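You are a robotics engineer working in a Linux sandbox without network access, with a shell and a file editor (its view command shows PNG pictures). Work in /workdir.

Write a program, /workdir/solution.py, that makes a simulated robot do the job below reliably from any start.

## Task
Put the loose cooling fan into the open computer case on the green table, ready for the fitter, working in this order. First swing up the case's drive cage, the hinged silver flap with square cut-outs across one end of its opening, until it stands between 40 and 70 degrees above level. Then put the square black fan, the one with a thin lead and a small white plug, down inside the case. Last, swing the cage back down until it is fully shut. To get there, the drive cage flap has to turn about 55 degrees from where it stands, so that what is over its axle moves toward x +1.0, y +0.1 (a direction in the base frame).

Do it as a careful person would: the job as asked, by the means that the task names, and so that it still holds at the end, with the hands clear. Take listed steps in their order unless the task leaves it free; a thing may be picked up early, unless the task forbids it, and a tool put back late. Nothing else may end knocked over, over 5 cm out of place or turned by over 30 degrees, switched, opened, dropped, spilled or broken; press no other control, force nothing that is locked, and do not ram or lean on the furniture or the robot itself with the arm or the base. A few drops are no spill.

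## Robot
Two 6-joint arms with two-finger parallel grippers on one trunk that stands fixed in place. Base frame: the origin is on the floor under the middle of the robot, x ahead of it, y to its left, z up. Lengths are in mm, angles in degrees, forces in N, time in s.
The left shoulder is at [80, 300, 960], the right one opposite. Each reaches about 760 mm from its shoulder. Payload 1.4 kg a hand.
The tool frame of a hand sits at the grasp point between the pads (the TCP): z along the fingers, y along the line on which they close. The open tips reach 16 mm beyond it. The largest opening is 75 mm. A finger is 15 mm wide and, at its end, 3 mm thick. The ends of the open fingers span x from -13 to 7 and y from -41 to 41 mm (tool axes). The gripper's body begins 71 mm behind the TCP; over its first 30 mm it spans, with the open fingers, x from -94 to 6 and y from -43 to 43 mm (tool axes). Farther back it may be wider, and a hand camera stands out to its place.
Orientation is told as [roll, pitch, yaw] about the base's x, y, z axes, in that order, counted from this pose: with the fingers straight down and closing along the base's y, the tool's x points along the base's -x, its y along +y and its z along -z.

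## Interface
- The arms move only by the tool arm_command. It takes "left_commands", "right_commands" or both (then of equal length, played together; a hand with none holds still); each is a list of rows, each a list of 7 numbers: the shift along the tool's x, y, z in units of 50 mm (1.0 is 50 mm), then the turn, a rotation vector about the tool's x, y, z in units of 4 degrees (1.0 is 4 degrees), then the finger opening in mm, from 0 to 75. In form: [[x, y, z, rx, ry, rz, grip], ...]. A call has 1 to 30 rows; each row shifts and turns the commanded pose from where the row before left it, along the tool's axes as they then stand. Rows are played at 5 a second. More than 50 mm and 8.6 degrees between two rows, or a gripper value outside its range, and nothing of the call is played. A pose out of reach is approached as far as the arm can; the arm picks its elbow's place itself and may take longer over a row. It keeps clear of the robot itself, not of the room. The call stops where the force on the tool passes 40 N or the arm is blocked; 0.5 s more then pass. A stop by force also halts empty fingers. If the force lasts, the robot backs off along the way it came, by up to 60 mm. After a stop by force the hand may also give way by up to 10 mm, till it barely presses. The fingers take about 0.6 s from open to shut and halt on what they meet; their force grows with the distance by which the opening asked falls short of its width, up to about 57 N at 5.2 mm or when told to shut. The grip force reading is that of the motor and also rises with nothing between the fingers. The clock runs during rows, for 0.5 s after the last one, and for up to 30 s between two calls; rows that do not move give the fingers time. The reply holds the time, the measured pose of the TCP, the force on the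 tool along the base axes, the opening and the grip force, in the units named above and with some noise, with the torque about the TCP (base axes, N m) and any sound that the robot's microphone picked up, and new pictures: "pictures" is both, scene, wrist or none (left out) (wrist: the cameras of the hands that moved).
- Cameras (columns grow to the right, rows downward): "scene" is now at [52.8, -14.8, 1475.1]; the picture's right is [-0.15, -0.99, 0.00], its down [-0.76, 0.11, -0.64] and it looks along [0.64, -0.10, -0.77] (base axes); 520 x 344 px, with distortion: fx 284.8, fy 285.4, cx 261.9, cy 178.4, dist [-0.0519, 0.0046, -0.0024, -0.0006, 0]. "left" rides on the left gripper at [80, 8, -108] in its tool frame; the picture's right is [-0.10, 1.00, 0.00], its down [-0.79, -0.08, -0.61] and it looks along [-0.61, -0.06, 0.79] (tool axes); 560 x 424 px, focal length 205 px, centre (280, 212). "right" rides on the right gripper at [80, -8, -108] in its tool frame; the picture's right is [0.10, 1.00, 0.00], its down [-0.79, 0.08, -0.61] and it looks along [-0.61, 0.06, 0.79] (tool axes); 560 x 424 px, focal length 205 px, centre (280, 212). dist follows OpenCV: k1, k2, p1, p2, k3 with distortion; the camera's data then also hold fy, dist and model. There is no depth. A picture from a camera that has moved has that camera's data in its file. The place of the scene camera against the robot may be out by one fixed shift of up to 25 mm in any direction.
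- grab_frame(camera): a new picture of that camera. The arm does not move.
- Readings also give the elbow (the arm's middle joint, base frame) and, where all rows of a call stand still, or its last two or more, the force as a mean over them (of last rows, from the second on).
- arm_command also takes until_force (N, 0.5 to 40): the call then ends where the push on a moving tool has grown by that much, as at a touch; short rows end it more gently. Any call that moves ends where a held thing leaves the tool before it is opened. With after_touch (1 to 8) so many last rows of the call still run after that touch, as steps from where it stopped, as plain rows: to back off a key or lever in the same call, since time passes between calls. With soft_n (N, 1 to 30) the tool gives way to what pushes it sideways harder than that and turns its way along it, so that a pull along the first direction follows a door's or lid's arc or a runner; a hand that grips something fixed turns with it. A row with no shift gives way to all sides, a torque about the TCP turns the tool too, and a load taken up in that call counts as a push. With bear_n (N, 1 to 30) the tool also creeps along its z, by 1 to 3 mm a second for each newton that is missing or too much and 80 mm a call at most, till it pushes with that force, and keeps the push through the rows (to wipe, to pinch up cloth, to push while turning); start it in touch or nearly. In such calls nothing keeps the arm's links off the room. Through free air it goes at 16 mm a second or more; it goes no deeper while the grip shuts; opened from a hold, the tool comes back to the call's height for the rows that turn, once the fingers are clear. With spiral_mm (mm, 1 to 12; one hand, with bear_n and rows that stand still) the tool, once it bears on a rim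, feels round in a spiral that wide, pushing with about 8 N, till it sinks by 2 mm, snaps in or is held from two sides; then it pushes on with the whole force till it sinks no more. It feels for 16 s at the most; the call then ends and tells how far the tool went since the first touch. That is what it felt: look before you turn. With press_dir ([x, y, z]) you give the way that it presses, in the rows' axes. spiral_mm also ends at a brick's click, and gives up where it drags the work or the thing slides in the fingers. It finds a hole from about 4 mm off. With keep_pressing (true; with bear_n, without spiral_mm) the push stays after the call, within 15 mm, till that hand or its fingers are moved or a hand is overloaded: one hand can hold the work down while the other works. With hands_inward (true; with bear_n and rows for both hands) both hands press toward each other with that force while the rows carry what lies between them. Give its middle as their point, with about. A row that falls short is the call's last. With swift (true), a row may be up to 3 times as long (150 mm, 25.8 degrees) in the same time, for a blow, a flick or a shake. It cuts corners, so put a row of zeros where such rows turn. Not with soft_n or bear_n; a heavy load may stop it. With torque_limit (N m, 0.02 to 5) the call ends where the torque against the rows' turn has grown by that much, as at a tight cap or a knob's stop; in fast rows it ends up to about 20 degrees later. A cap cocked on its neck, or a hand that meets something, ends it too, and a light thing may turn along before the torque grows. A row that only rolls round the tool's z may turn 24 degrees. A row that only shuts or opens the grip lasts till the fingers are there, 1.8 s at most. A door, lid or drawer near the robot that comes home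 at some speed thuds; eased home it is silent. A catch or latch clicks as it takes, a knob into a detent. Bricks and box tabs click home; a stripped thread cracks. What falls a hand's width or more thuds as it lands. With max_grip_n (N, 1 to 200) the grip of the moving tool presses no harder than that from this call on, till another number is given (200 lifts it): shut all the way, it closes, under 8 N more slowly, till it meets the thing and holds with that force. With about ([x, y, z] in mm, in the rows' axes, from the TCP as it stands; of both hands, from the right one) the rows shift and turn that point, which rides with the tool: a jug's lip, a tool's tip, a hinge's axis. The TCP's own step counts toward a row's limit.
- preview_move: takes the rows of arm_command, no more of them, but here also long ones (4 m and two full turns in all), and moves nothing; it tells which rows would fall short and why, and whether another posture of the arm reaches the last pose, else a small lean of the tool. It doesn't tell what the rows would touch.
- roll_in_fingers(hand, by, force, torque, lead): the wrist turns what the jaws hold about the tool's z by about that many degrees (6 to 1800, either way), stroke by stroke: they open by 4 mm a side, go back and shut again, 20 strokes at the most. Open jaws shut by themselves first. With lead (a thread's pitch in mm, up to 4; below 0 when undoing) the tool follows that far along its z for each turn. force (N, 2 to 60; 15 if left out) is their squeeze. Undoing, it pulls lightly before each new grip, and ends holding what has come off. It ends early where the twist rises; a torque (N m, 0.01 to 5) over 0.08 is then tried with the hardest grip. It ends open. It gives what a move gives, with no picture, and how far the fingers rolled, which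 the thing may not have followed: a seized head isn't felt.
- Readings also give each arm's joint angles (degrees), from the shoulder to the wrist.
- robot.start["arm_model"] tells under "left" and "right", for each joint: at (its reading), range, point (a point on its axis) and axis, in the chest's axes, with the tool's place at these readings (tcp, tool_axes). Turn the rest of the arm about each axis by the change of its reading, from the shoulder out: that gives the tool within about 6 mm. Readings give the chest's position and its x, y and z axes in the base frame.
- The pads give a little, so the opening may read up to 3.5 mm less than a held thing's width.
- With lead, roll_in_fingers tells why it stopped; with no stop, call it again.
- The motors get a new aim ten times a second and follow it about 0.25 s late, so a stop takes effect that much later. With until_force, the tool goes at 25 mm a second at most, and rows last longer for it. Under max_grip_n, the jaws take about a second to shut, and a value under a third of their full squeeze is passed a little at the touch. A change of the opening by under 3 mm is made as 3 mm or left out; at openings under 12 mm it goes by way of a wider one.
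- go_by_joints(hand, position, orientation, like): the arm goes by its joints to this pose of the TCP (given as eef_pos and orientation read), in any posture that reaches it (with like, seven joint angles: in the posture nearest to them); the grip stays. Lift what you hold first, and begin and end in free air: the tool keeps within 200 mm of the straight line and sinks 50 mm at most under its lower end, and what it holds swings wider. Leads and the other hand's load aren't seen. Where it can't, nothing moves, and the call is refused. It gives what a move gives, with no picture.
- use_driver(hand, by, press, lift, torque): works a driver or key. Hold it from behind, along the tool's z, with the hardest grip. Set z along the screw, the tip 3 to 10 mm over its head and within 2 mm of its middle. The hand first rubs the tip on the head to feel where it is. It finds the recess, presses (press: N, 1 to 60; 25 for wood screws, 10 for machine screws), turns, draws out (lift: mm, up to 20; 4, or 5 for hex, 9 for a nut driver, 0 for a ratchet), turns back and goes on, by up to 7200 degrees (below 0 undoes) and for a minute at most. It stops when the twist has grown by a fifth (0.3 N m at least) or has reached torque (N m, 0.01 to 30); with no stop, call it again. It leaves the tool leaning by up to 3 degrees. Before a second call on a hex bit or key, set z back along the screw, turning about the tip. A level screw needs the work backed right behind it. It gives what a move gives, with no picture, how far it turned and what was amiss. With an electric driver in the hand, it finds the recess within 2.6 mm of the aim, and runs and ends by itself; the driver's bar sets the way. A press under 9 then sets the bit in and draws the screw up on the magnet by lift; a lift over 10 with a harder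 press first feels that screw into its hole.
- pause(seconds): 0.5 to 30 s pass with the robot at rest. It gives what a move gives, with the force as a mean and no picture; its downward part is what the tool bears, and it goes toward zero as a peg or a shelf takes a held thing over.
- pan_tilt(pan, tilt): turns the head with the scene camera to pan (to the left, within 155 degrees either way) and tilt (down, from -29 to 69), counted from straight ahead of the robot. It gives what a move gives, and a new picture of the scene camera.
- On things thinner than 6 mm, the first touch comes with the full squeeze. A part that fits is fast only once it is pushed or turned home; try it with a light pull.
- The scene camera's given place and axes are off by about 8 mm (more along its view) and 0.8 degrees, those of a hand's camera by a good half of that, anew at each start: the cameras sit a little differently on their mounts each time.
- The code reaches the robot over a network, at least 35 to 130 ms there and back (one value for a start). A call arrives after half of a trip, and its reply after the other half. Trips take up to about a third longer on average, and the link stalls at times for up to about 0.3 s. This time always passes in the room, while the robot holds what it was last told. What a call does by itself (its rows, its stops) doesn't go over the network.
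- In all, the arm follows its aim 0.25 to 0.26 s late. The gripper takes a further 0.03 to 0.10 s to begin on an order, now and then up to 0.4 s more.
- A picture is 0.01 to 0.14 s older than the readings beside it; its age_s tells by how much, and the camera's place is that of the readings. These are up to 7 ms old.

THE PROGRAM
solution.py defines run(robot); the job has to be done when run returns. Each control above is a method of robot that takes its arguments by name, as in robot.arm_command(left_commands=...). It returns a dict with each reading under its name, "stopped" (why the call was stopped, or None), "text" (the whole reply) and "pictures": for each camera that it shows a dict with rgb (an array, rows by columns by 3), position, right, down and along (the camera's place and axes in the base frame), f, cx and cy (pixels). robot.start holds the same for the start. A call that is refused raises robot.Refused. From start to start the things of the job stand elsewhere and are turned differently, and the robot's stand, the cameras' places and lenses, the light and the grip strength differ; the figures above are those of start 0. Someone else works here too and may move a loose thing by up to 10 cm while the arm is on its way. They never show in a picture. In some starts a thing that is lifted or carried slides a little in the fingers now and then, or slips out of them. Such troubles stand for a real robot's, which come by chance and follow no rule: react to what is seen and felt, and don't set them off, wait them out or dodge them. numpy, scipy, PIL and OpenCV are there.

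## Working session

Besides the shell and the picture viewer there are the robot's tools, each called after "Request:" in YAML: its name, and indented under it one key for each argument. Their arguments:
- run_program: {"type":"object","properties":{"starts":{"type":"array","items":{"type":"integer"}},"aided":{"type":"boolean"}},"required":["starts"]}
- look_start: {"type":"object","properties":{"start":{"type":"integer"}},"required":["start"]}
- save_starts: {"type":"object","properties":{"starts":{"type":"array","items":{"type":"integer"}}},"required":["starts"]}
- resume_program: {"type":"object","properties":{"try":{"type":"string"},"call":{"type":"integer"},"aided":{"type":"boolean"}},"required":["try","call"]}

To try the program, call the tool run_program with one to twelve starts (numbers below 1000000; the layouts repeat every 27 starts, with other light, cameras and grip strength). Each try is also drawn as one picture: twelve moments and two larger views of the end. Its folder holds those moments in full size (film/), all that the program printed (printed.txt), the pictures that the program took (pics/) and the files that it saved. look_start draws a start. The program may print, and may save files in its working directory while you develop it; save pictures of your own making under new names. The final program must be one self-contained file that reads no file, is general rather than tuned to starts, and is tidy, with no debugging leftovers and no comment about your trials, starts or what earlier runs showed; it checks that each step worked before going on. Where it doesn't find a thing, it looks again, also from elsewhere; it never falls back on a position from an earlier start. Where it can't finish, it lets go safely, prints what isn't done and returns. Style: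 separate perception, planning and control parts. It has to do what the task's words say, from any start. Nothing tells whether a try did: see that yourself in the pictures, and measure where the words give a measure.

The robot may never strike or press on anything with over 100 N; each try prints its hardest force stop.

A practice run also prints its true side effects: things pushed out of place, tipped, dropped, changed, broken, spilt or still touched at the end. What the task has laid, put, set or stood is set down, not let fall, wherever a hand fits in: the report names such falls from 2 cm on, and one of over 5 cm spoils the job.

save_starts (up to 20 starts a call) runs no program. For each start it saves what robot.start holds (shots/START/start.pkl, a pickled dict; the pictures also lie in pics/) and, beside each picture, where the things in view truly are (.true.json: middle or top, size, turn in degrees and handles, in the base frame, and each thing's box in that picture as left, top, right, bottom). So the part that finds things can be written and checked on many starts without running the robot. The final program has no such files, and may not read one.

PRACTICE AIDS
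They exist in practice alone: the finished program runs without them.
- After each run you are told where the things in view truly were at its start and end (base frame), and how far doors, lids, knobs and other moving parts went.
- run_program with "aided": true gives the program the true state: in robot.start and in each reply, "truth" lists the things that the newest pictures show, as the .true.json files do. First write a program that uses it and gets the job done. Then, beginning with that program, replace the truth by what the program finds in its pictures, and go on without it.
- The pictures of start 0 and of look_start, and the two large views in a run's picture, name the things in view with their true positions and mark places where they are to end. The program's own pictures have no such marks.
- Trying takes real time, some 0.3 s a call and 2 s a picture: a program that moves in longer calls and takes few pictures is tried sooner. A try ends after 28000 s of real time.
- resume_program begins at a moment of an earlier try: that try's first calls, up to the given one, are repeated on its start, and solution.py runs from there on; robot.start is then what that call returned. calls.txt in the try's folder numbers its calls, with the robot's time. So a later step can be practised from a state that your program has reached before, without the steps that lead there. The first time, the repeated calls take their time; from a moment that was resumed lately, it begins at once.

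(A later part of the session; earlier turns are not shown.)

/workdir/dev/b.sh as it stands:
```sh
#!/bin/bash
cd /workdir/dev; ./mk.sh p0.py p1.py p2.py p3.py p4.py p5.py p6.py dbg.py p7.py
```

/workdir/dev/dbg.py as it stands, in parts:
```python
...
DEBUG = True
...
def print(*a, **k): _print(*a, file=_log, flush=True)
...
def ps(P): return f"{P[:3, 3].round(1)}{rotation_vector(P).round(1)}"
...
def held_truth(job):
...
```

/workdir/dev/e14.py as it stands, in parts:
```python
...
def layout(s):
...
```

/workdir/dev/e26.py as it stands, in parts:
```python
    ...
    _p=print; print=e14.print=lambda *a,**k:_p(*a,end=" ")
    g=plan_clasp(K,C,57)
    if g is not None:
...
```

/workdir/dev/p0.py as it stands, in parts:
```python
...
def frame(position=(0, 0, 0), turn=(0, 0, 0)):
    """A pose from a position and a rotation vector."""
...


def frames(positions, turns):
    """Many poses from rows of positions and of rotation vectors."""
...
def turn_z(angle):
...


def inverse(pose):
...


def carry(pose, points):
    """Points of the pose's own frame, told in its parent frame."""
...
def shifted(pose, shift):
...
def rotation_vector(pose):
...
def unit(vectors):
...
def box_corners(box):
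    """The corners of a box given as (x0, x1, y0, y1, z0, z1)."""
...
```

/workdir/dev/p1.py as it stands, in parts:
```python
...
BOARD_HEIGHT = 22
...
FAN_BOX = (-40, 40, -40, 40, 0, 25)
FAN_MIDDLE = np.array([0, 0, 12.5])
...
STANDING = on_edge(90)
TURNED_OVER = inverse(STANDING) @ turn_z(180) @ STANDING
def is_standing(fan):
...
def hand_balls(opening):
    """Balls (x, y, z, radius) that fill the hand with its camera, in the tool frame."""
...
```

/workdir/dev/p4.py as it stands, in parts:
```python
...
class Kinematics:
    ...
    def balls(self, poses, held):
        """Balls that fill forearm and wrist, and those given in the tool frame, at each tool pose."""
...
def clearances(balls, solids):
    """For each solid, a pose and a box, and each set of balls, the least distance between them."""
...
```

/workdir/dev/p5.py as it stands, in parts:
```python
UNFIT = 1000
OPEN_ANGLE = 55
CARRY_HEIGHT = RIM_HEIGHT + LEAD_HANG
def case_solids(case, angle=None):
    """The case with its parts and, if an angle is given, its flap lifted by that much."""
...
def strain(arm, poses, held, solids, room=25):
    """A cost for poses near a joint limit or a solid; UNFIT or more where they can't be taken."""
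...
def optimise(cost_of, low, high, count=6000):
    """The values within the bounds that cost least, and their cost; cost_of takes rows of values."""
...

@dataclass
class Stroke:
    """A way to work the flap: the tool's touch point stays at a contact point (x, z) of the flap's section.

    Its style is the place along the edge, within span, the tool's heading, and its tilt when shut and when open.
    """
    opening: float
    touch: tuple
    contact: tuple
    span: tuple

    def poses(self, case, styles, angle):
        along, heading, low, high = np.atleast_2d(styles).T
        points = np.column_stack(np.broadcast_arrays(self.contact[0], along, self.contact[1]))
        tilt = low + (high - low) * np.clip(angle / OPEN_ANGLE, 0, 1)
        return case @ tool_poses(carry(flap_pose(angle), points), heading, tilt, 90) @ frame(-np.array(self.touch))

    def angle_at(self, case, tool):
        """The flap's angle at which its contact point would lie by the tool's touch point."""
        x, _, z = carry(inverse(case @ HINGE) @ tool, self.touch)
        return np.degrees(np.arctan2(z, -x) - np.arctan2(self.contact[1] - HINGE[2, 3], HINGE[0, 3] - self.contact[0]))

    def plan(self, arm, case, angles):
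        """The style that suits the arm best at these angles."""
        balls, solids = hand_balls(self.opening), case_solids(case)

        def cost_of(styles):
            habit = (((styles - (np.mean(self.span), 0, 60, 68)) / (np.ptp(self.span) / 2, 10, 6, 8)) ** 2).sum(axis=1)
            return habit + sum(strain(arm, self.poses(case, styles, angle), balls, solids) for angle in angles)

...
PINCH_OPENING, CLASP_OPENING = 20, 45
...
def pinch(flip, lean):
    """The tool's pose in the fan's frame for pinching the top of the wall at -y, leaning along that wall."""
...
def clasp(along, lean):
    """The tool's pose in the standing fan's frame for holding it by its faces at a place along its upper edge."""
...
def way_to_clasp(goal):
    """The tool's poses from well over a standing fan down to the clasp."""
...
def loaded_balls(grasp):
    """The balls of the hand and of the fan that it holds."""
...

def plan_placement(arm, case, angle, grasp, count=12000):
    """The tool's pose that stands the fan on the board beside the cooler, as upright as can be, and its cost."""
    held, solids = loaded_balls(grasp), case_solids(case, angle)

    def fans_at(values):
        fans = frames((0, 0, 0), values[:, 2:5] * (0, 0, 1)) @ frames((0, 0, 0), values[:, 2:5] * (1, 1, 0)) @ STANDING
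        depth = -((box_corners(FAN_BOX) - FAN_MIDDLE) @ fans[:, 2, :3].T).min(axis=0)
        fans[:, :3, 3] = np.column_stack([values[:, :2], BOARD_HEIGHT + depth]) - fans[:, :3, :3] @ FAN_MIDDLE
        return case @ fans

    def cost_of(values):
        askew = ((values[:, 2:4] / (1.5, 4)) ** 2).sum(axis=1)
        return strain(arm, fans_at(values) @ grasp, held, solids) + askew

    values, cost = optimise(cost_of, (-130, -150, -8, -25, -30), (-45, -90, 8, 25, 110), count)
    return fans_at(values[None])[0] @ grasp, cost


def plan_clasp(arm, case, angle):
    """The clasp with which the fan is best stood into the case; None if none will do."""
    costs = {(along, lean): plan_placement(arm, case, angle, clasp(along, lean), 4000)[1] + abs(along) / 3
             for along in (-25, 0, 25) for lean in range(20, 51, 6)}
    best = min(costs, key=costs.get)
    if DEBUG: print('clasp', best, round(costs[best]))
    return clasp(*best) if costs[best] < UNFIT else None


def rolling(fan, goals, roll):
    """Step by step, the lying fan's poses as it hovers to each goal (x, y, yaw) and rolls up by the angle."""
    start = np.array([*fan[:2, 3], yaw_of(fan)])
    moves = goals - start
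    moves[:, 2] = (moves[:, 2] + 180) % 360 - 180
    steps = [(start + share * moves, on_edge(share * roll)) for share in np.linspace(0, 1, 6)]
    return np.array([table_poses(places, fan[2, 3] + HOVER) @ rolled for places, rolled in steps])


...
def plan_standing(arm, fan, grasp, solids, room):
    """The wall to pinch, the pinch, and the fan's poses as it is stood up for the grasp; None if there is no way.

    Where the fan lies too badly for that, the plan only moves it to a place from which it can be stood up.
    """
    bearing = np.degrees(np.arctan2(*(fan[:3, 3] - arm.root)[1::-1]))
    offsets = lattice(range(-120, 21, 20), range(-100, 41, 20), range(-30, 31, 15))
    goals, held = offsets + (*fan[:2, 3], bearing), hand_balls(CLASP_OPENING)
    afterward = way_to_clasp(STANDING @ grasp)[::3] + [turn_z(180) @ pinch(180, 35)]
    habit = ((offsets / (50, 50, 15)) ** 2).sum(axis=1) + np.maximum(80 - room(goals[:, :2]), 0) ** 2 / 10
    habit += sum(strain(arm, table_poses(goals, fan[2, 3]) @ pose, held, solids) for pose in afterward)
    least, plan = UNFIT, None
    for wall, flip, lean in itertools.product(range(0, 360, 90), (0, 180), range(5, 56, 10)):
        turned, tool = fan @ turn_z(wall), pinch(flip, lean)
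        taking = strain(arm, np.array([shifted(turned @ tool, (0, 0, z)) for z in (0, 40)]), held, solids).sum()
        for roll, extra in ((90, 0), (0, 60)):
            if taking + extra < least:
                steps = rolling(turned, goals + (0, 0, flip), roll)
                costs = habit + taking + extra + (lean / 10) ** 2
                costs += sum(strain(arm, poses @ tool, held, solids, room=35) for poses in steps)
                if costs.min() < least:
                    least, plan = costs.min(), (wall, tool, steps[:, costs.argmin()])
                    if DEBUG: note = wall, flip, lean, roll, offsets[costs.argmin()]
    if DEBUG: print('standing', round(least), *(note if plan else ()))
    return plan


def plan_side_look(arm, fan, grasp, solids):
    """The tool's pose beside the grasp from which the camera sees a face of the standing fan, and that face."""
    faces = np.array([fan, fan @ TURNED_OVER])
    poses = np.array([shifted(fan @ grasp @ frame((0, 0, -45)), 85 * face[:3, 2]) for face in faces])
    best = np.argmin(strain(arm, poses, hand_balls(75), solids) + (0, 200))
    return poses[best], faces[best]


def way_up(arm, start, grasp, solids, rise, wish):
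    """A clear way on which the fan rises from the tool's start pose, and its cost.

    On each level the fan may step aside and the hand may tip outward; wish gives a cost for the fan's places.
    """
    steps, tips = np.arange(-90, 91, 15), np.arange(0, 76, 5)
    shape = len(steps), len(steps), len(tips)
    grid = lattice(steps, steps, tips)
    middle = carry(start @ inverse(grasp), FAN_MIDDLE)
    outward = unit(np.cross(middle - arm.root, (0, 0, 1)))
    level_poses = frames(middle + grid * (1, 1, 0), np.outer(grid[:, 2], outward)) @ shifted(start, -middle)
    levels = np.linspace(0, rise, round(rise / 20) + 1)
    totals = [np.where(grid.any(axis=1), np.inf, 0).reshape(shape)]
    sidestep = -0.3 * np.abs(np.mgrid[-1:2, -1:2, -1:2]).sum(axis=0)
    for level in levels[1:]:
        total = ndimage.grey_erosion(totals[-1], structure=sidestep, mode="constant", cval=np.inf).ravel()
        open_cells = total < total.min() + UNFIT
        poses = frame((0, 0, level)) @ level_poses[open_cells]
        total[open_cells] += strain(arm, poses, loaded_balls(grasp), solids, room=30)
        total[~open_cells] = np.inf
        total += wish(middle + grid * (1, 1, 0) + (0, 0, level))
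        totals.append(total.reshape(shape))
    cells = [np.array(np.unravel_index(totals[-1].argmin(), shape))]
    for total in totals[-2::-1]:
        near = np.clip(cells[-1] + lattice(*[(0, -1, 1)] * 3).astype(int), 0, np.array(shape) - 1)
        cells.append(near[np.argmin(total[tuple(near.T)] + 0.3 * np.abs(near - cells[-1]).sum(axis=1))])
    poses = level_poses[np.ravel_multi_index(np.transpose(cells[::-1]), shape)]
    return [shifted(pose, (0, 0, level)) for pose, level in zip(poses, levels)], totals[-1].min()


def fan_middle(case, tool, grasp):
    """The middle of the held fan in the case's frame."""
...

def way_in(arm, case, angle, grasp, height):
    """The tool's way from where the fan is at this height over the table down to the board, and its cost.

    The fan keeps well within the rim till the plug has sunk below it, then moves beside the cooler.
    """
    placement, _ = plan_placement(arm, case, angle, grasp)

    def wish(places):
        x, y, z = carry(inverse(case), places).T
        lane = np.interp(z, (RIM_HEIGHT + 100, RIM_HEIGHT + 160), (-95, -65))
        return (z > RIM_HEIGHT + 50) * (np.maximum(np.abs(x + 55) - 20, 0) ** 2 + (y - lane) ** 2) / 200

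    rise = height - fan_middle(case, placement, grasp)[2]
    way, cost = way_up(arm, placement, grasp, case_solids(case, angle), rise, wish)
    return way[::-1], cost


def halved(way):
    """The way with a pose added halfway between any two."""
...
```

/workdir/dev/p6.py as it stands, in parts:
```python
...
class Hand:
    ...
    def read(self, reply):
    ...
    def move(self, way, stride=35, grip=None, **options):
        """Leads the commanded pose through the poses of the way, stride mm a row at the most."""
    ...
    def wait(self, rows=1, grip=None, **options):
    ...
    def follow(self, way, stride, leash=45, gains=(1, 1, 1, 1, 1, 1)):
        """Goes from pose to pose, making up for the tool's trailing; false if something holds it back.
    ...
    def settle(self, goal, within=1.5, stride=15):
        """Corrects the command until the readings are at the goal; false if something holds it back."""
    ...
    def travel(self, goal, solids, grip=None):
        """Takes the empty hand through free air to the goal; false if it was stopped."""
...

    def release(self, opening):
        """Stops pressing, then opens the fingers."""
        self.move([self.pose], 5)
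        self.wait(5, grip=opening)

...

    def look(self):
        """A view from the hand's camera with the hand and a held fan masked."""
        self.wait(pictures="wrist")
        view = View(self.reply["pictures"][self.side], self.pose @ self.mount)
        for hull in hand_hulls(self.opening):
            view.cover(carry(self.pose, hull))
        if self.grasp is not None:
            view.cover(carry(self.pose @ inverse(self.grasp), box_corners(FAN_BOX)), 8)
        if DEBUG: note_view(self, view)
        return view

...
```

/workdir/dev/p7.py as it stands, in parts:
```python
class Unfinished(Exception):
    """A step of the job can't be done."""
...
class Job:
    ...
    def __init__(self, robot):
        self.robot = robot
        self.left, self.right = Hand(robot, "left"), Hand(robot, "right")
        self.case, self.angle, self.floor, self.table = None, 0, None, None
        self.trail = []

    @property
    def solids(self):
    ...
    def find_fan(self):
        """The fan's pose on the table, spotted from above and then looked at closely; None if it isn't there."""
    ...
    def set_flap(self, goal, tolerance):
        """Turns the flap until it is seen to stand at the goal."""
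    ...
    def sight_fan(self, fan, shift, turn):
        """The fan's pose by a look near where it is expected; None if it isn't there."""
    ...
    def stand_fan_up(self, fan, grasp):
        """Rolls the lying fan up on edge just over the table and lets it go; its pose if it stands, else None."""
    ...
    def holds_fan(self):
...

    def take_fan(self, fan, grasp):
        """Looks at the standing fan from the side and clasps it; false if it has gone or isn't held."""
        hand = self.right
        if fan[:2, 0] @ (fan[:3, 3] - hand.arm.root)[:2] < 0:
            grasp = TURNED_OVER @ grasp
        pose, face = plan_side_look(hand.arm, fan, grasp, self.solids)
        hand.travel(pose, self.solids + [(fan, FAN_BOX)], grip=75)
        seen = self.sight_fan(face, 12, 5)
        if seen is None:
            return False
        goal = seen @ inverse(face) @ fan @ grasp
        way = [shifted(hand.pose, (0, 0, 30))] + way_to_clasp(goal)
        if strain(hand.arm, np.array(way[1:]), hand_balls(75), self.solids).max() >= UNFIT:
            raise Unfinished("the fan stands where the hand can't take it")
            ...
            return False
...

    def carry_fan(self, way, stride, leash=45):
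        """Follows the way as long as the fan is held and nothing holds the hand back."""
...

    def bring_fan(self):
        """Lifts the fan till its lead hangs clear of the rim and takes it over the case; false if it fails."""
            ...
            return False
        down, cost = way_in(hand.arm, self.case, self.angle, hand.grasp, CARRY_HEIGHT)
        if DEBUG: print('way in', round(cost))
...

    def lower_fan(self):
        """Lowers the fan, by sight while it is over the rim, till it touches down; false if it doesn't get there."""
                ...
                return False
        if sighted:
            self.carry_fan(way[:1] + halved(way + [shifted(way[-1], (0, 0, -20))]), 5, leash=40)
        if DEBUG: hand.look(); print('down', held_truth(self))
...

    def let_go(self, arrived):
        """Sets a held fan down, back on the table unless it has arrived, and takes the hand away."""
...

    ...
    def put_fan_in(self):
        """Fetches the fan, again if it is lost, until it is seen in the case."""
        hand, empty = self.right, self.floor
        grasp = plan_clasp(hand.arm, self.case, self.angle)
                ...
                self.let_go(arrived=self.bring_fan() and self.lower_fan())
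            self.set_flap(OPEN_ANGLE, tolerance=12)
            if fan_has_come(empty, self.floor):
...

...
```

View /workdir/dev/a.png

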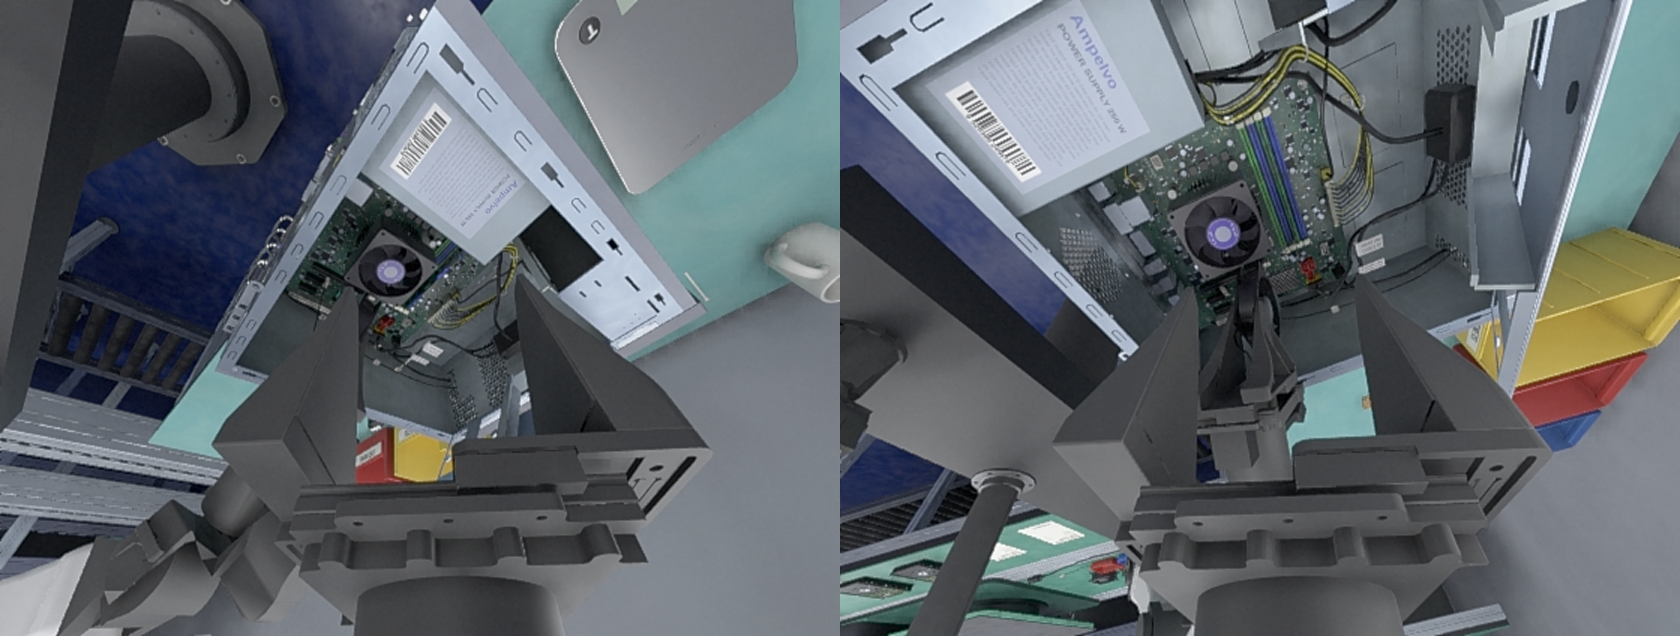

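```bash
cd /workdir/dev; python3 - <<'E'
s=open('p5.py').read()
a=s.index("def plan_clasp(arm"); b=s.index("def rolling(")
s=s[:a]+'''def plan_clasps(arm, case, angle):
    """The clasps with which the fan can be stood into the case, each with its cost, the best first."""
    styles = itertools.product((-25, 0, 25), range(20, 57, 6))
    clasps = [(clasp(along, lean), abs(along) / 3) for along, lean in styles]
    clasps = [(grasp, cost + plan_placement(arm, case, angle, grasp, 4000)[1]) for grasp, cost in clasps]
    if DEBUG: print('clasps', *[f"{s}:{round(c)}" for s, (_, c) in zip(itertools.product((-25, 0, 25), range(20, 57, 6)), clasps) if c < UNFIT])
    return sorted((item for item in clasps if item[1] < UNFIT), key=lambda item: item[1])


def choose_clasp(arm, fan, clasps, solids):
    """Of the clasps, the one that suits the standing fan best; None if none will do."""
    ways = [np.array(way_to_clasp(fan @ grasp)) for grasp, _ in clasps]
    costs = [cost + strain(arm, way, hand_balls(75), solids).max() for way, (_, cost) in zip(ways, clasps)]
    if DEBUG: print('clasp costs', np.round(costs[:6]), np.argmin(costs))
    return clasps[np.argmin(costs)][0] if min(costs) < UNFIT else None


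'''+s[b:]
s=s.replace("afterward = way_to_clasp(STANDING @ grasp)[::3] + [turn_z(180) @ pinch(180, 35)]","afterward = way_to_clasp(shifted(STANDING @ grasp, (15, 0, 5)))[::3] + [turn_z(180) @ pinch(180, 35)]")
open('p5.py','w').write(s)

s=open('p6.py').read()
a=s.index("    def release(self"); b=s.index("    def look(self")
s=s[:a]+'''    def relax(self):
        """Stops pressing."""
        self.move([self.pose], 15)

    def release(self, opening):
        self.relax()
        self.wait(5, grip=opening)

    def draw_back(self, back, up):
        """Stops pressing, then goes back along the fingers and upward."""
        self.move([self.pose, shifted(self.pose @ frame((0, 0, -back)), (0, 0, up))], 15)

'''+s[b:]
open('p6.py','w').write(s)

s=open('p7.py').read()
a=s.index("    def take_fan(self"); b=s.index("    def carry_fan(")
s=s[:a]+'''    def take_fan(self, fan, clasps):
        """Looks at the standing fan from the side and clasps it; false if it has gone or isn't held."""
        hand = self.right
        pose, face, fan = plan_side_look(hand.arm, fan, clasps[0][0], self.solids)
        hand.travel(pose, self.solids + [(fan, FAN_BOX)], grip=75)
        seen = self.sight_fan(face, 12, 5)
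        if seen is None:
            return False
        fan = seen @ inverse(face) @ fan
        grasp = choose_clasp(hand.arm, fan, clasps, self.solids)
        if grasp is None:
            raise Unfinished("the fan stands where the hand can't take it")
        hand.move([shifted(hand.aim, (0, 0, 30))], 15)
        if hand.follow(way_to_clasp(fan @ grasp), 15) and hand.settle(fan @ grasp, within=3):
            hand.wait(3, grip=CLASP_OPENING)
            hand.wait(5, grip=0)
            if DEBUG: print('clasped', hand.opening, ps(inverse(fan @ grasp) @ hand.pose)); hand.look()
            hand.grasp, self.trail = grasp, [hand.pose]
        return self.holds_fan()

'''+s[b:]
a=s.index("        if sighted:\n"); b=s.index("    def let_go(")
s=s[:a]+'''        return sighted and self.touch_down(way)

    def touch_down(self, way):
        """Takes the fan down the way and on till it stands; if held up, tries again a little farther out or in."""
        hand = self.right
        way, outward = way + [shifted(way[-1], (0, 0, -20))], unit(way[-1][:3, 2] * (1, 1, 0))
        for aside, first in ((0, 0), (10, -5), (-10, -5), (0, -5)):
            steps = [shifted(pose, aside * outward) for pose in way[first:]]
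            self.carry_fan(steps[:1] + halved(steps), 5, leash=35)
            height = fan_middle(self.case, hand.pose, hand.grasp)[2]
            if DEBUG: hand.look(); print('down', aside, held_truth(self))
            if height < 78 or not self.holds_fan():
                break
            hand.relax()
        return height < 95

'''+s[b:]
a=s.index("        hand, empty = self.right, self.floor"); b=s.index("            self.set_flap(OPEN_ANGLE, tolerance=12)")
s=s[:a]+'''        empty, clasps = self.floor, plan_clasps(self.right.arm, self.case, self.angle)
        if not clasps:
            raise Unfinished("the hand can't reach into the case")
        for _ in range(12):
            found = fan = self.find_fan()
            if found is not None:
                if not is_standing(fan):
                    fan = self.stand_fan_up(fan, clasps[0][0])
                taken = fan is not None and self.take_fan(fan, clasps)
                self.let_go(arrived=taken and self.bring_fan() and self.lower_fan())
                if not taken:
                    continue
'''+s[b:]
open('p7.py','w').write(s)

s=open('p5.py').read()
a=s.index("def plan_side_look("); b=s.index("def way_up(")
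s=s[:a]+'''def plan_side_look(arm, fan, grasp, solids):
    """The tool's pose beside the grasp from which the camera sees a face of the standing fan.

    Also gives the fan's pose with that face as its top, and its pose with x pointing away from the arm.
    """
    faces = np.array([fan, fan @ TURNED_OVER])
    fan = faces[np.argmax(faces[:, :2, 0] @ (fan[:3, 3] - arm.root)[:2])]
    poses = np.array([shifted(fan @ grasp @ frame((0, 0, -45)), 85 * face[:3, 2]) for face in faces])
    best = np.argmin(strain(arm, poses, hand_balls(75), solids) + (0, 200))
    return poses[best], faces[best], fan


'''+s[b:]
open('p5.py','w').write(s)
E
sed -i 's/g=plan_clasp(K,C,57)/g=plan_clasps(K,C,57)[0][0]/' e26.py; python3 e26.py 2 6 17 18 19 24 0 5 12| cut -c1-330; grep -n "plan_clasp\b" *.py | head
```

```text
2 clasps (-25, 50):58 (-25, 56):58 (0, 20):79 (0, 26):64 (0, 32):55 (0, 38):60 (25, 20):73 (25, 26):65 (25, 32):55 (25, 38):50 standing 7 0 180 25 90 [  0.   0. -15.] place [ -97. -117.] [ 0. -5. 78.] in 70 clear 4 slack 5.0 3
6 clasps (0, 56):67 (25, 20):87 (25, 26):74 (25, 32):60 (25, 38):53 standing 15 270 0 35 90 [  0. -60.  15.] place [-100. -116.] [ 3. -8. 90.] in 73 clear 4 slack 5.0 3
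17 clasps (0, 50):58 (0, 56):53 (25, 20):75 (25, 26):61 (25, 32):50 (25, 38):45 (25, 50):66 standing 7 270 0 25 90 [-20.   0.  15.] place [-101. -120.] [ 2. -5. 90.] in 76 clear 5 slack 5.0 4
18 clasps (-25, 20):62 (-25, 26):51 (-25, 32):44 (-25, 38):42 (-25, 44):37 (-25, 50):34 (-25, 56):36 (0, 20):47 (0, 26):36 (0, 32):32 (0, 38):33 (0, 44):32 (0, 50):32 (0, 56):37 (25, 20):54 (25, 26):43 (25, 32):36 (25, 38):41 (25, 44):49 standing 20 270 180 45 90 [-20.   0.   0.] place [-113. -105.] [1. 5. 0.] in 55 clear 7 slac
19 clasps (-25, 20):65 (-25, 26):53 (-25, 32):46 (-25, 38):44 (-25, 44):39 (-25, 50):36 (-25, 56):37 (0, 20):50 (0, 26):38 (0, 32):33 (0, 38):35 (0, 44):34 (0, 50):34 (0, 56):38 (25, 20):56 (25, 26):44 (25, 32):37 (25, 38):41 (25, 44):50 standing 12 180 180 35 90 [-20.   0.   0.] place [ -94. -105.] [ 1. -9.  0.] in 50 clear 5 s
24 clasps (-25, 56):59 (0, 20):82 (0, 26):68 (0, 32):61 (25, 20):79 (25, 26):65 (25, 32):57 standing 20 270 0 35 90 [ -40. -100.   15.] place [-103. -101.] [  2. -14.  11.] in 65 clear 6 slack 5.0 3
0 clasps (-25, 20):16 (-25, 26):15 (-25, 32):17 (-25, 38):20 (-25, 44):25 (-25, 50):30 (-25, 56):35 (0, 20):9 (0, 26):9 (0, 32):12 (0, 38):16 (0, 44):21 (0, 50):26 (0, 56):33 (25, 20):27 (25, 26):29 (25, 32):33 (25, 38):36 (25, 44):41 (25, 50):49 standing 6 0 180 15 90 [ 20.   0. -15.] place [-114. -106.] [-1. -1. -1.] in 23 cle
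5 clasps (-25, 20):34 (-25, 26):28 (-25, 32):27 (-25, 38):25 (-25, 44):26 (-25, 50):30 (-25, 56):35 (0, 20):23 (0, 26):19 (0, 32):19 (0, 38):18 (0, 44):21 (0, 50):26 (0, 56):33 (25, 20):38 (25, 26):35 (25, 32):33 (25, 38):36 (25, 44):41 standing 21 270 180 45 90 [-40.   0.   0.] place [-117. -106.] [-1.  5. -0.] in 30 clear 11 s
12 clasps (-25, 20):42 (-25, 26):34 (-25, 32):30 (-25, 38):29 (-25, 44):28 (-25, 50):30 (-25, 56):35 (0, 20):30 (0, 26):24 (0, 32):21 (0, 38):21 (0, 44):22 (0, 50):26 (0, 56):33 (25, 20):42 (25, 26):37 (25, 32):33 (25, 38):35 (25, 44):35 (25, 50):42 standing 17 270 180 35 90 [-100.    0.  -15.] place [-111. -104.] [ 0.  2. -0.] 
e35.py:10:    g=plan_clasp(K,C,57)
x7.py:5:    grasp = plan_clasp(h.arm, job.case, 55)
```

```bash
cd /workdir/dev; python3 - <<'E'
s=open('p5.py').read()
a=s.index("def plan_placement("); b=s.index("def plan_clasps(")
s=s[:a]+'''def plan_placement(arm, case, angle, grasp, count=12000):
    """The tool's pose that stands the fan beside the cooler, as upright and as low as can be, and its cost."""
    held, solids = loaded_balls(grasp), case_solids(case, angle)

    def fans_at(values):
        places, turns = values[:, :3] + (0, 0, BOARD_HEIGHT), values[:, 3:]
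        fans = frames((0, 0, 0), turns * (0, 0, 1)) @ frames((0, 0, 0), turns * (1, 1, 0)) @ STANDING
        places[:, 2] -= ((box_corners(FAN_BOX) - FAN_MIDDLE) @ fans[:, 2, :3].T).min(axis=0)
        fans[:, :3, 3] = places - fans[:, :3, :3] @ FAN_MIDDLE
        return case @ fans

    def cost_of(values):
        amiss = 2.5 * values[:, 2] + ((values[:, 3:5] / (1.5, 4)) ** 2).sum(axis=1)
        return strain(arm, fans_at(values) @ grasp, held, solids) + amiss

    values, cost = optimise(cost_of, (-130, -150, 0, -8, -25, -30), (-45, -90, 18, 8, 25, 110), count)
    return fans_at(values[None])[0] @ grasp, cost


'''+s[b:]
open('p5.py','w').write(s)
E
cat > e37.py <<'E'
from e14 import *
K=layout(0)[2]
for x,y,yaw in [(522,309,5),(550,303,-7),(534,305,-4),(685,132,0),(676,145,-1),(681,169,-3),(657,42,8),(700,170,0),(720,150,0),(735,170,0),(735,130,5),(700,200,-8),(585,335,0),(560,340,8),(600,250,0),(620,280,0)]:
    C=frame((x,y,780),(0,0,yaw)); t=time.time(); cl=plan_clasps(K,C,57); print(x,y,yaw,len(cl),end=' ')
    if cl:
        g=cl[0][0]; P,c=plan_placement(K,C,57,g); B=inverse(C)@P@inverse(g); wi,ci=way_in(K,C,57,g,CARRY_HEIGHT)
        print(round(cl[0][1]),round(c),(STANDING@g)[0,3].round(),round(np.degrees(np.arccos(-(STANDING@g)[2,2]))),'mid',carry(B,FAN_MIDDLE).round(),'foot',carry(B,box_corners(FAN_BOX))[:,2].min().round(),rotation_vector(B@inverse(STANDING)).round(),'in',round(ci),'clear',clearances(K.balls(np.array(wi),loaded_balls(g)),case_solids(C,57)).min().round(),end=' ')
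    print(round(time.time()-t))
E
python3 e37.py
```

```text
522 309 5 18 53 42 25.0 38 mid [-100. -119.   65.] foot 22.0 [ 0. -5. 78.] in 70 clear 4.0 3
550 303 -7 10 55 51 25.0 38 mid [-100. -121.   73.] foot 28.0 [ 3. -8. 88.] in 58 clear 4.0 2
534 305 -4 12 44 38 25.0 38 mid [ -98. -122.   67.] foot 22.0 [ 2. -7. 90.] in 73 clear 4.0 3
685 132 0 21 34 34 0.0 38 mid [-107. -105.   64.] foot 22.0 [ 1. -2. -0.] in 51 clear 6.0 3
676 145 -1 21 36 34 0.0 32 mid [-100. -105.   67.] foot 22.0 [ 2. -8.  2.] in 50 clear 6.0 3
681 169 -3 17 57 50 25.0 32 mid [-113. -104.   73.] foot 24.0 [  2. -15.   9.] in 60 clear 7.0 2
657 42 8 21 9 8 0.0 20 mid [-115. -106.   63.] foot 22.0 [-1. -2. -2.] in 23 clear 12.0 3
700 170 0 9 75 63 25.0 38 mid [-116. -104.   74.] foot 26.0 [  3. -12.   3.] in 69 clear 4.0 2
720 150 0 7 82 70 25.0 32 mid [-110. -103.   75.] foot 23.0 [  4. -19.   2.] in 67 clear 5.0 2
735 170 0 2 117 106 25.0 38 mid [-107. -103.   89.] foot 37.0 [  4. -21.   6.] in 52 clear 4.0 2
735 130 5 7 75 63 25.0 38 mid [-114. -105.   77.] foot 28.0 [  1. -14.   0.] in 58 clear 5.0 2
700 200 -8 1 122 1098 25.0 38 mid [ -88. -150.   70.] foot 23.0 [  5. -10.  47.] in 1188 clear -13.0 2
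585 335 0 0 2
560 340 8 1 124 113 25.0 32 mid [-105. -102.   88.] foot 34.0 [  6. -23.  15.] in 52 clear 5.0 2
600 250 0 15 60 60 0.0 38 mid [ -97. -100.   71.] foot 26.0 [ 3. -6. 10.] in 57 clear 4.0 3
620 280 0 1 126 108 25.0 32 mid [-108. -103.   87.] foot 34.0 [  6. -22.  16.] in 60 clear 4.0 3
```

```bash
cd /workdir/dev; python3 - <<'E'
s=open('p5.py').read()
s=s.replace('''def plan_placement(arm, case, angle, grasp, count=12000):
    """The tool's pose that stands the fan beside the cooler, as upright and as low as can be, and its cost."""
''','''def plan_placement(arm, case, angle, grasp, yaw, count=12000):
    """The tool's pose that stands the fan beside the cooler at about this yaw, upright and low, and its cost."""
''')
s=s.replace("optimise(cost_of, (-130, -150, 0, -8, -25, -30), (-45, -90, 18, 8, 25, 110), count)","optimise(cost_of, (-130, -130, 0, -8, -25, yaw - 25), (-55, -95, 18, 8, 25, yaw + 25), count)")
a=s.index("def plan_clasps("); b=s.index("def rolling(")
s=s[:a]+'''@dataclass
class Hold:
    """A clasp with which the fan can be stood into the case, the fan's yaw in there, and the cost."""
    grasp: np.ndarray
    yaw: float
    cost: float


def plan_holds(arm, case, angle):
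    """All holds that will do, the best first."""
    holds = []
    for along, lean, yaw in itertools.product((-25, 0, 25), range(20, 57, 6), (0, 90)):
        _, cost = plan_placement(arm, case, angle, clasp(along, lean), yaw, 4000)
        if cost < UNFIT:
            holds.append(Hold(clasp(along, lean), yaw, cost + abs(along) / 3 + yaw / 20))
            if DEBUG: holds[-1].name = along, lean, yaw
    if DEBUG: print('holds', len(holds), *[f"{h.name}:{round(h.cost)}" for h in sorted(holds, key=lambda hold: hold.cost)[:3]])
    return sorted(holds, key=lambda hold: hold.cost)


def choose_hold(arm, fan, holds, solids):
    """Of the holds, the one that suits the standing fan best; None if none will do."""
    ways = [np.array(way_to_clasp(fan @ hold.grasp)) for hold in holds]
    costs = [hold.cost + strain(arm, way, hand_balls(75), solids).max() for way, hold in zip(ways, holds)]
    if DEBUG: print('hold', holds[np.argmin(costs)].name, np.round(costs[:6]))
    return holds[np.argmin(costs)] if min(costs) < UNFIT else None


'''+s[b:]
s=s.replace("def way_in(arm, case, angle, grasp, height):","def way_in(arm, case, angle, hold, height):")
s=s.replace("    placement, _ = plan_placement(arm, case, angle, grasp)\n","    placement, _ = plan_placement(arm, case, angle, hold.grasp, hold.yaw)\n")
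s=s.replace('''    rise = height - fan_middle(case, placement, grasp)[2]
    way, cost = way_up(arm, placement, grasp, case_solids''','''    rise = height - fan_middle(case, placement, hold.grasp)[2]
    way, cost = way_up(arm, placement, hold.grasp, case_solids''')
open('p5.py','w').write(s)
s=open('p7.py').read()
s=s.replace("self.trail = []\n\n    @property","self.hold, self.trail = None, []\n\n    @property")
s=s.replace("def take_fan(self, fan, clasps):","def take_fan(self, fan, holds):").replace("clasps[0][0]","holds[0].grasp")
s=s.replace('''        grasp = choose_clasp(hand.arm, fan, clasps, self.solids)
        if grasp is None:
            raise Unfinished("the fan stands where the hand can't take it")
''','''        self.hold = choose_hold(hand.arm, fan, holds, self.solids)
        if self.hold is None:
            raise Unfinished("the fan stands where the hand can't take it")
        grasp = self.hold.grasp
''')
s=s.replace("way_in(hand.arm, self.case, self.angle, hand.grasp,","way_in(hand.arm, self.case, self.angle, self.hold,")
s=s.replace("empty, clasps = self.floor, plan_clasps(","empty, holds = self.floor, plan_holds(").replace("if not clasps:","if not holds:").replace("self.take_fan(fan, clasps)","self.take_fan(fan, holds)")
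open('p7.py','w').write(s)
E
cat > e37.py <<'E'
from e14 import *
import e14
K=layout(0)[2]; e14.DEBUG=True
for x,y,yaw in [(522,309,5),(550,303,-7),(534,305,-4),(685,132,0),(676,145,-1),(681,169,-3),(657,42,8),(635,32,0),(700,170,0),(720,150,0),(735,170,0),(700,200,-8),(560,340,8),(600,250,0)]:
    C=frame((x,y,780),(0,0,yaw)); t=time.time(); print(x,y,yaw,end=' '); cl=plan_holds(K,C,57)
    if cl:
        g=cl[0].grasp; P,c=plan_placement(K,C,57,g,cl[0].yaw); B=inverse(C)@P@inverse(g); wi,ci=way_in(K,C,57,cl[0],CARRY_HEIGHT)
        print('     ',round(c),'mid',carry(B,FAN_MIDDLE).round(),'foot',carry(B,box_corners(FAN_BOX))[:,2].min().round(),rotation_vector(B@inverse(STANDING)).round(),'in',round(ci),'clear',clearances(K.balls(np.array(wi),loaded_balls(g)),case_solids(C,57)).min().round(),round(time.time()-t))
E
python3 e37.py
```

```text
522 309 5 holds 32 (25, 32, 0):55 (25, 38, 90):55 (-25, 56, 0):56
      46 mid [-112. -103.   71.] foot 22.0 [  2. -14.  11.] in 64 clear 7.0 5
550 303 -7 holds 12 (25, 38, 90):57 (25, 32, 90):64 (25, 44, 90):67
      45 mid [-104. -121.   67.] foot 23.0 [ 3. -7. 90.] in 73 clear 4.0 4
534 305 -4 holds 18 (25, 38, 90):53 (25, 32, 90):53 (0, 56, 90):59
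      36 mid [-101. -123.   66.] foot 22.0 [ 2. -6. 90.] in 76 clear 4.0 4
685 132 0 holds 26 (0, 50, 0):32 (0, 38, 0):35 (0, 32, 0):36
      32 mid [-110. -105.   68.] foot 22.0 [ 1. 10.  1.] in 48 clear 8.0 5
676 145 -1 holds 28 (0, 44, 0):34 (0, 50, 0):34 (0, 32, 0):36
      33 mid [-109. -105.   65.] foot 22.0 [ 1.  4. -0.] in 56 clear 6.0 5
681 169 -3 holds 25 (25, 32, 0):57 (-25, 56, 0):59 (0, 38, 0):59
      49 mid [-111. -103.   71.] foot 22.0 [  1. -15.  11.] in 61 clear 6.0 4
657 42 8 holds 42 (0, 20, 0):9 (0, 26, 0):10 (0, 32, 0):12
      8 mid [-115. -105.   63.] foot 22.0 [-1. -2. -1.] in 22 clear 13.0 5
635 32 0 holds 42 (0, 20, 0):8 (0, 26, 0):9 (0, 20, 90):12
      8 mid [-115. -105.   63.] foot 22.0 [-1.  1. -1.] in 17 clear 15.0 6
700 170 0 holds 9 (25, 38, 0):73 (25, 32, 0):74 (0, 38, 0):77
      62 mid [-114. -104.   75.] foot 26.0 [  2. -14.   1.] in 67 clear 4.0 4
720 150 0 holds 7 (25, 38, 0):76 (25, 32, 0):78 (25, 44, 0):81
      67 mid [-113. -105.   77.] foot 28.0 [  2. -14.   4.] in 67 clear 4.0 4
735 170 0 holds 2 (25, 38, 0):117 (25, 32, 0):124
      106 mid [-106. -104.   90.] foot 38.0 [  3. -20.  10.] in 47 clear 4.0 3
700 200 -8 holds 3 (25, 38, 0):121 (25, 32, 0):127 (25, 26, 90):146
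      110 mid [-108. -103.   89.] foot 38.0 [  5. -18.  17.] in 57 clear 4.0 4
560 340 8 holds 4 (25, 38, 0):116 (25, 32, 0):122 (25, 26, 0):138
      105 mid [-108. -104.   88.] foot 37.0 [  5. -17.  17.] in 58 clear 4.0 4
600 250 0 holds 33 (0, 56, 0):60 (0, 32, 0):60 (0, 38, 0):61
      58 mid [-104. -101.   73.] foot 25.0 [ 0. 11. 12.] in 51 clear 5.0 4
```

```bash
cd /workdir/dev; ./b.sh; cat > sm.sh <<'E'
#!/bin/bash
cd /workdir/runs; for r in $1*; do echo "== $r"; grep "^hold \|standing\|STOP\|^down\|^out\|Not\|change\|HELD\|clasped\|pinched\|Error" $r/log.txt | cut -c1-${2:-125}; done
E
chmod +x sm.sh; python3 -c "import ast;ast.parse(open('../solution.py').read())"; python3 -m pyflakes ../solution.py 2>/dev/null | head
```

```text
(no output)
```

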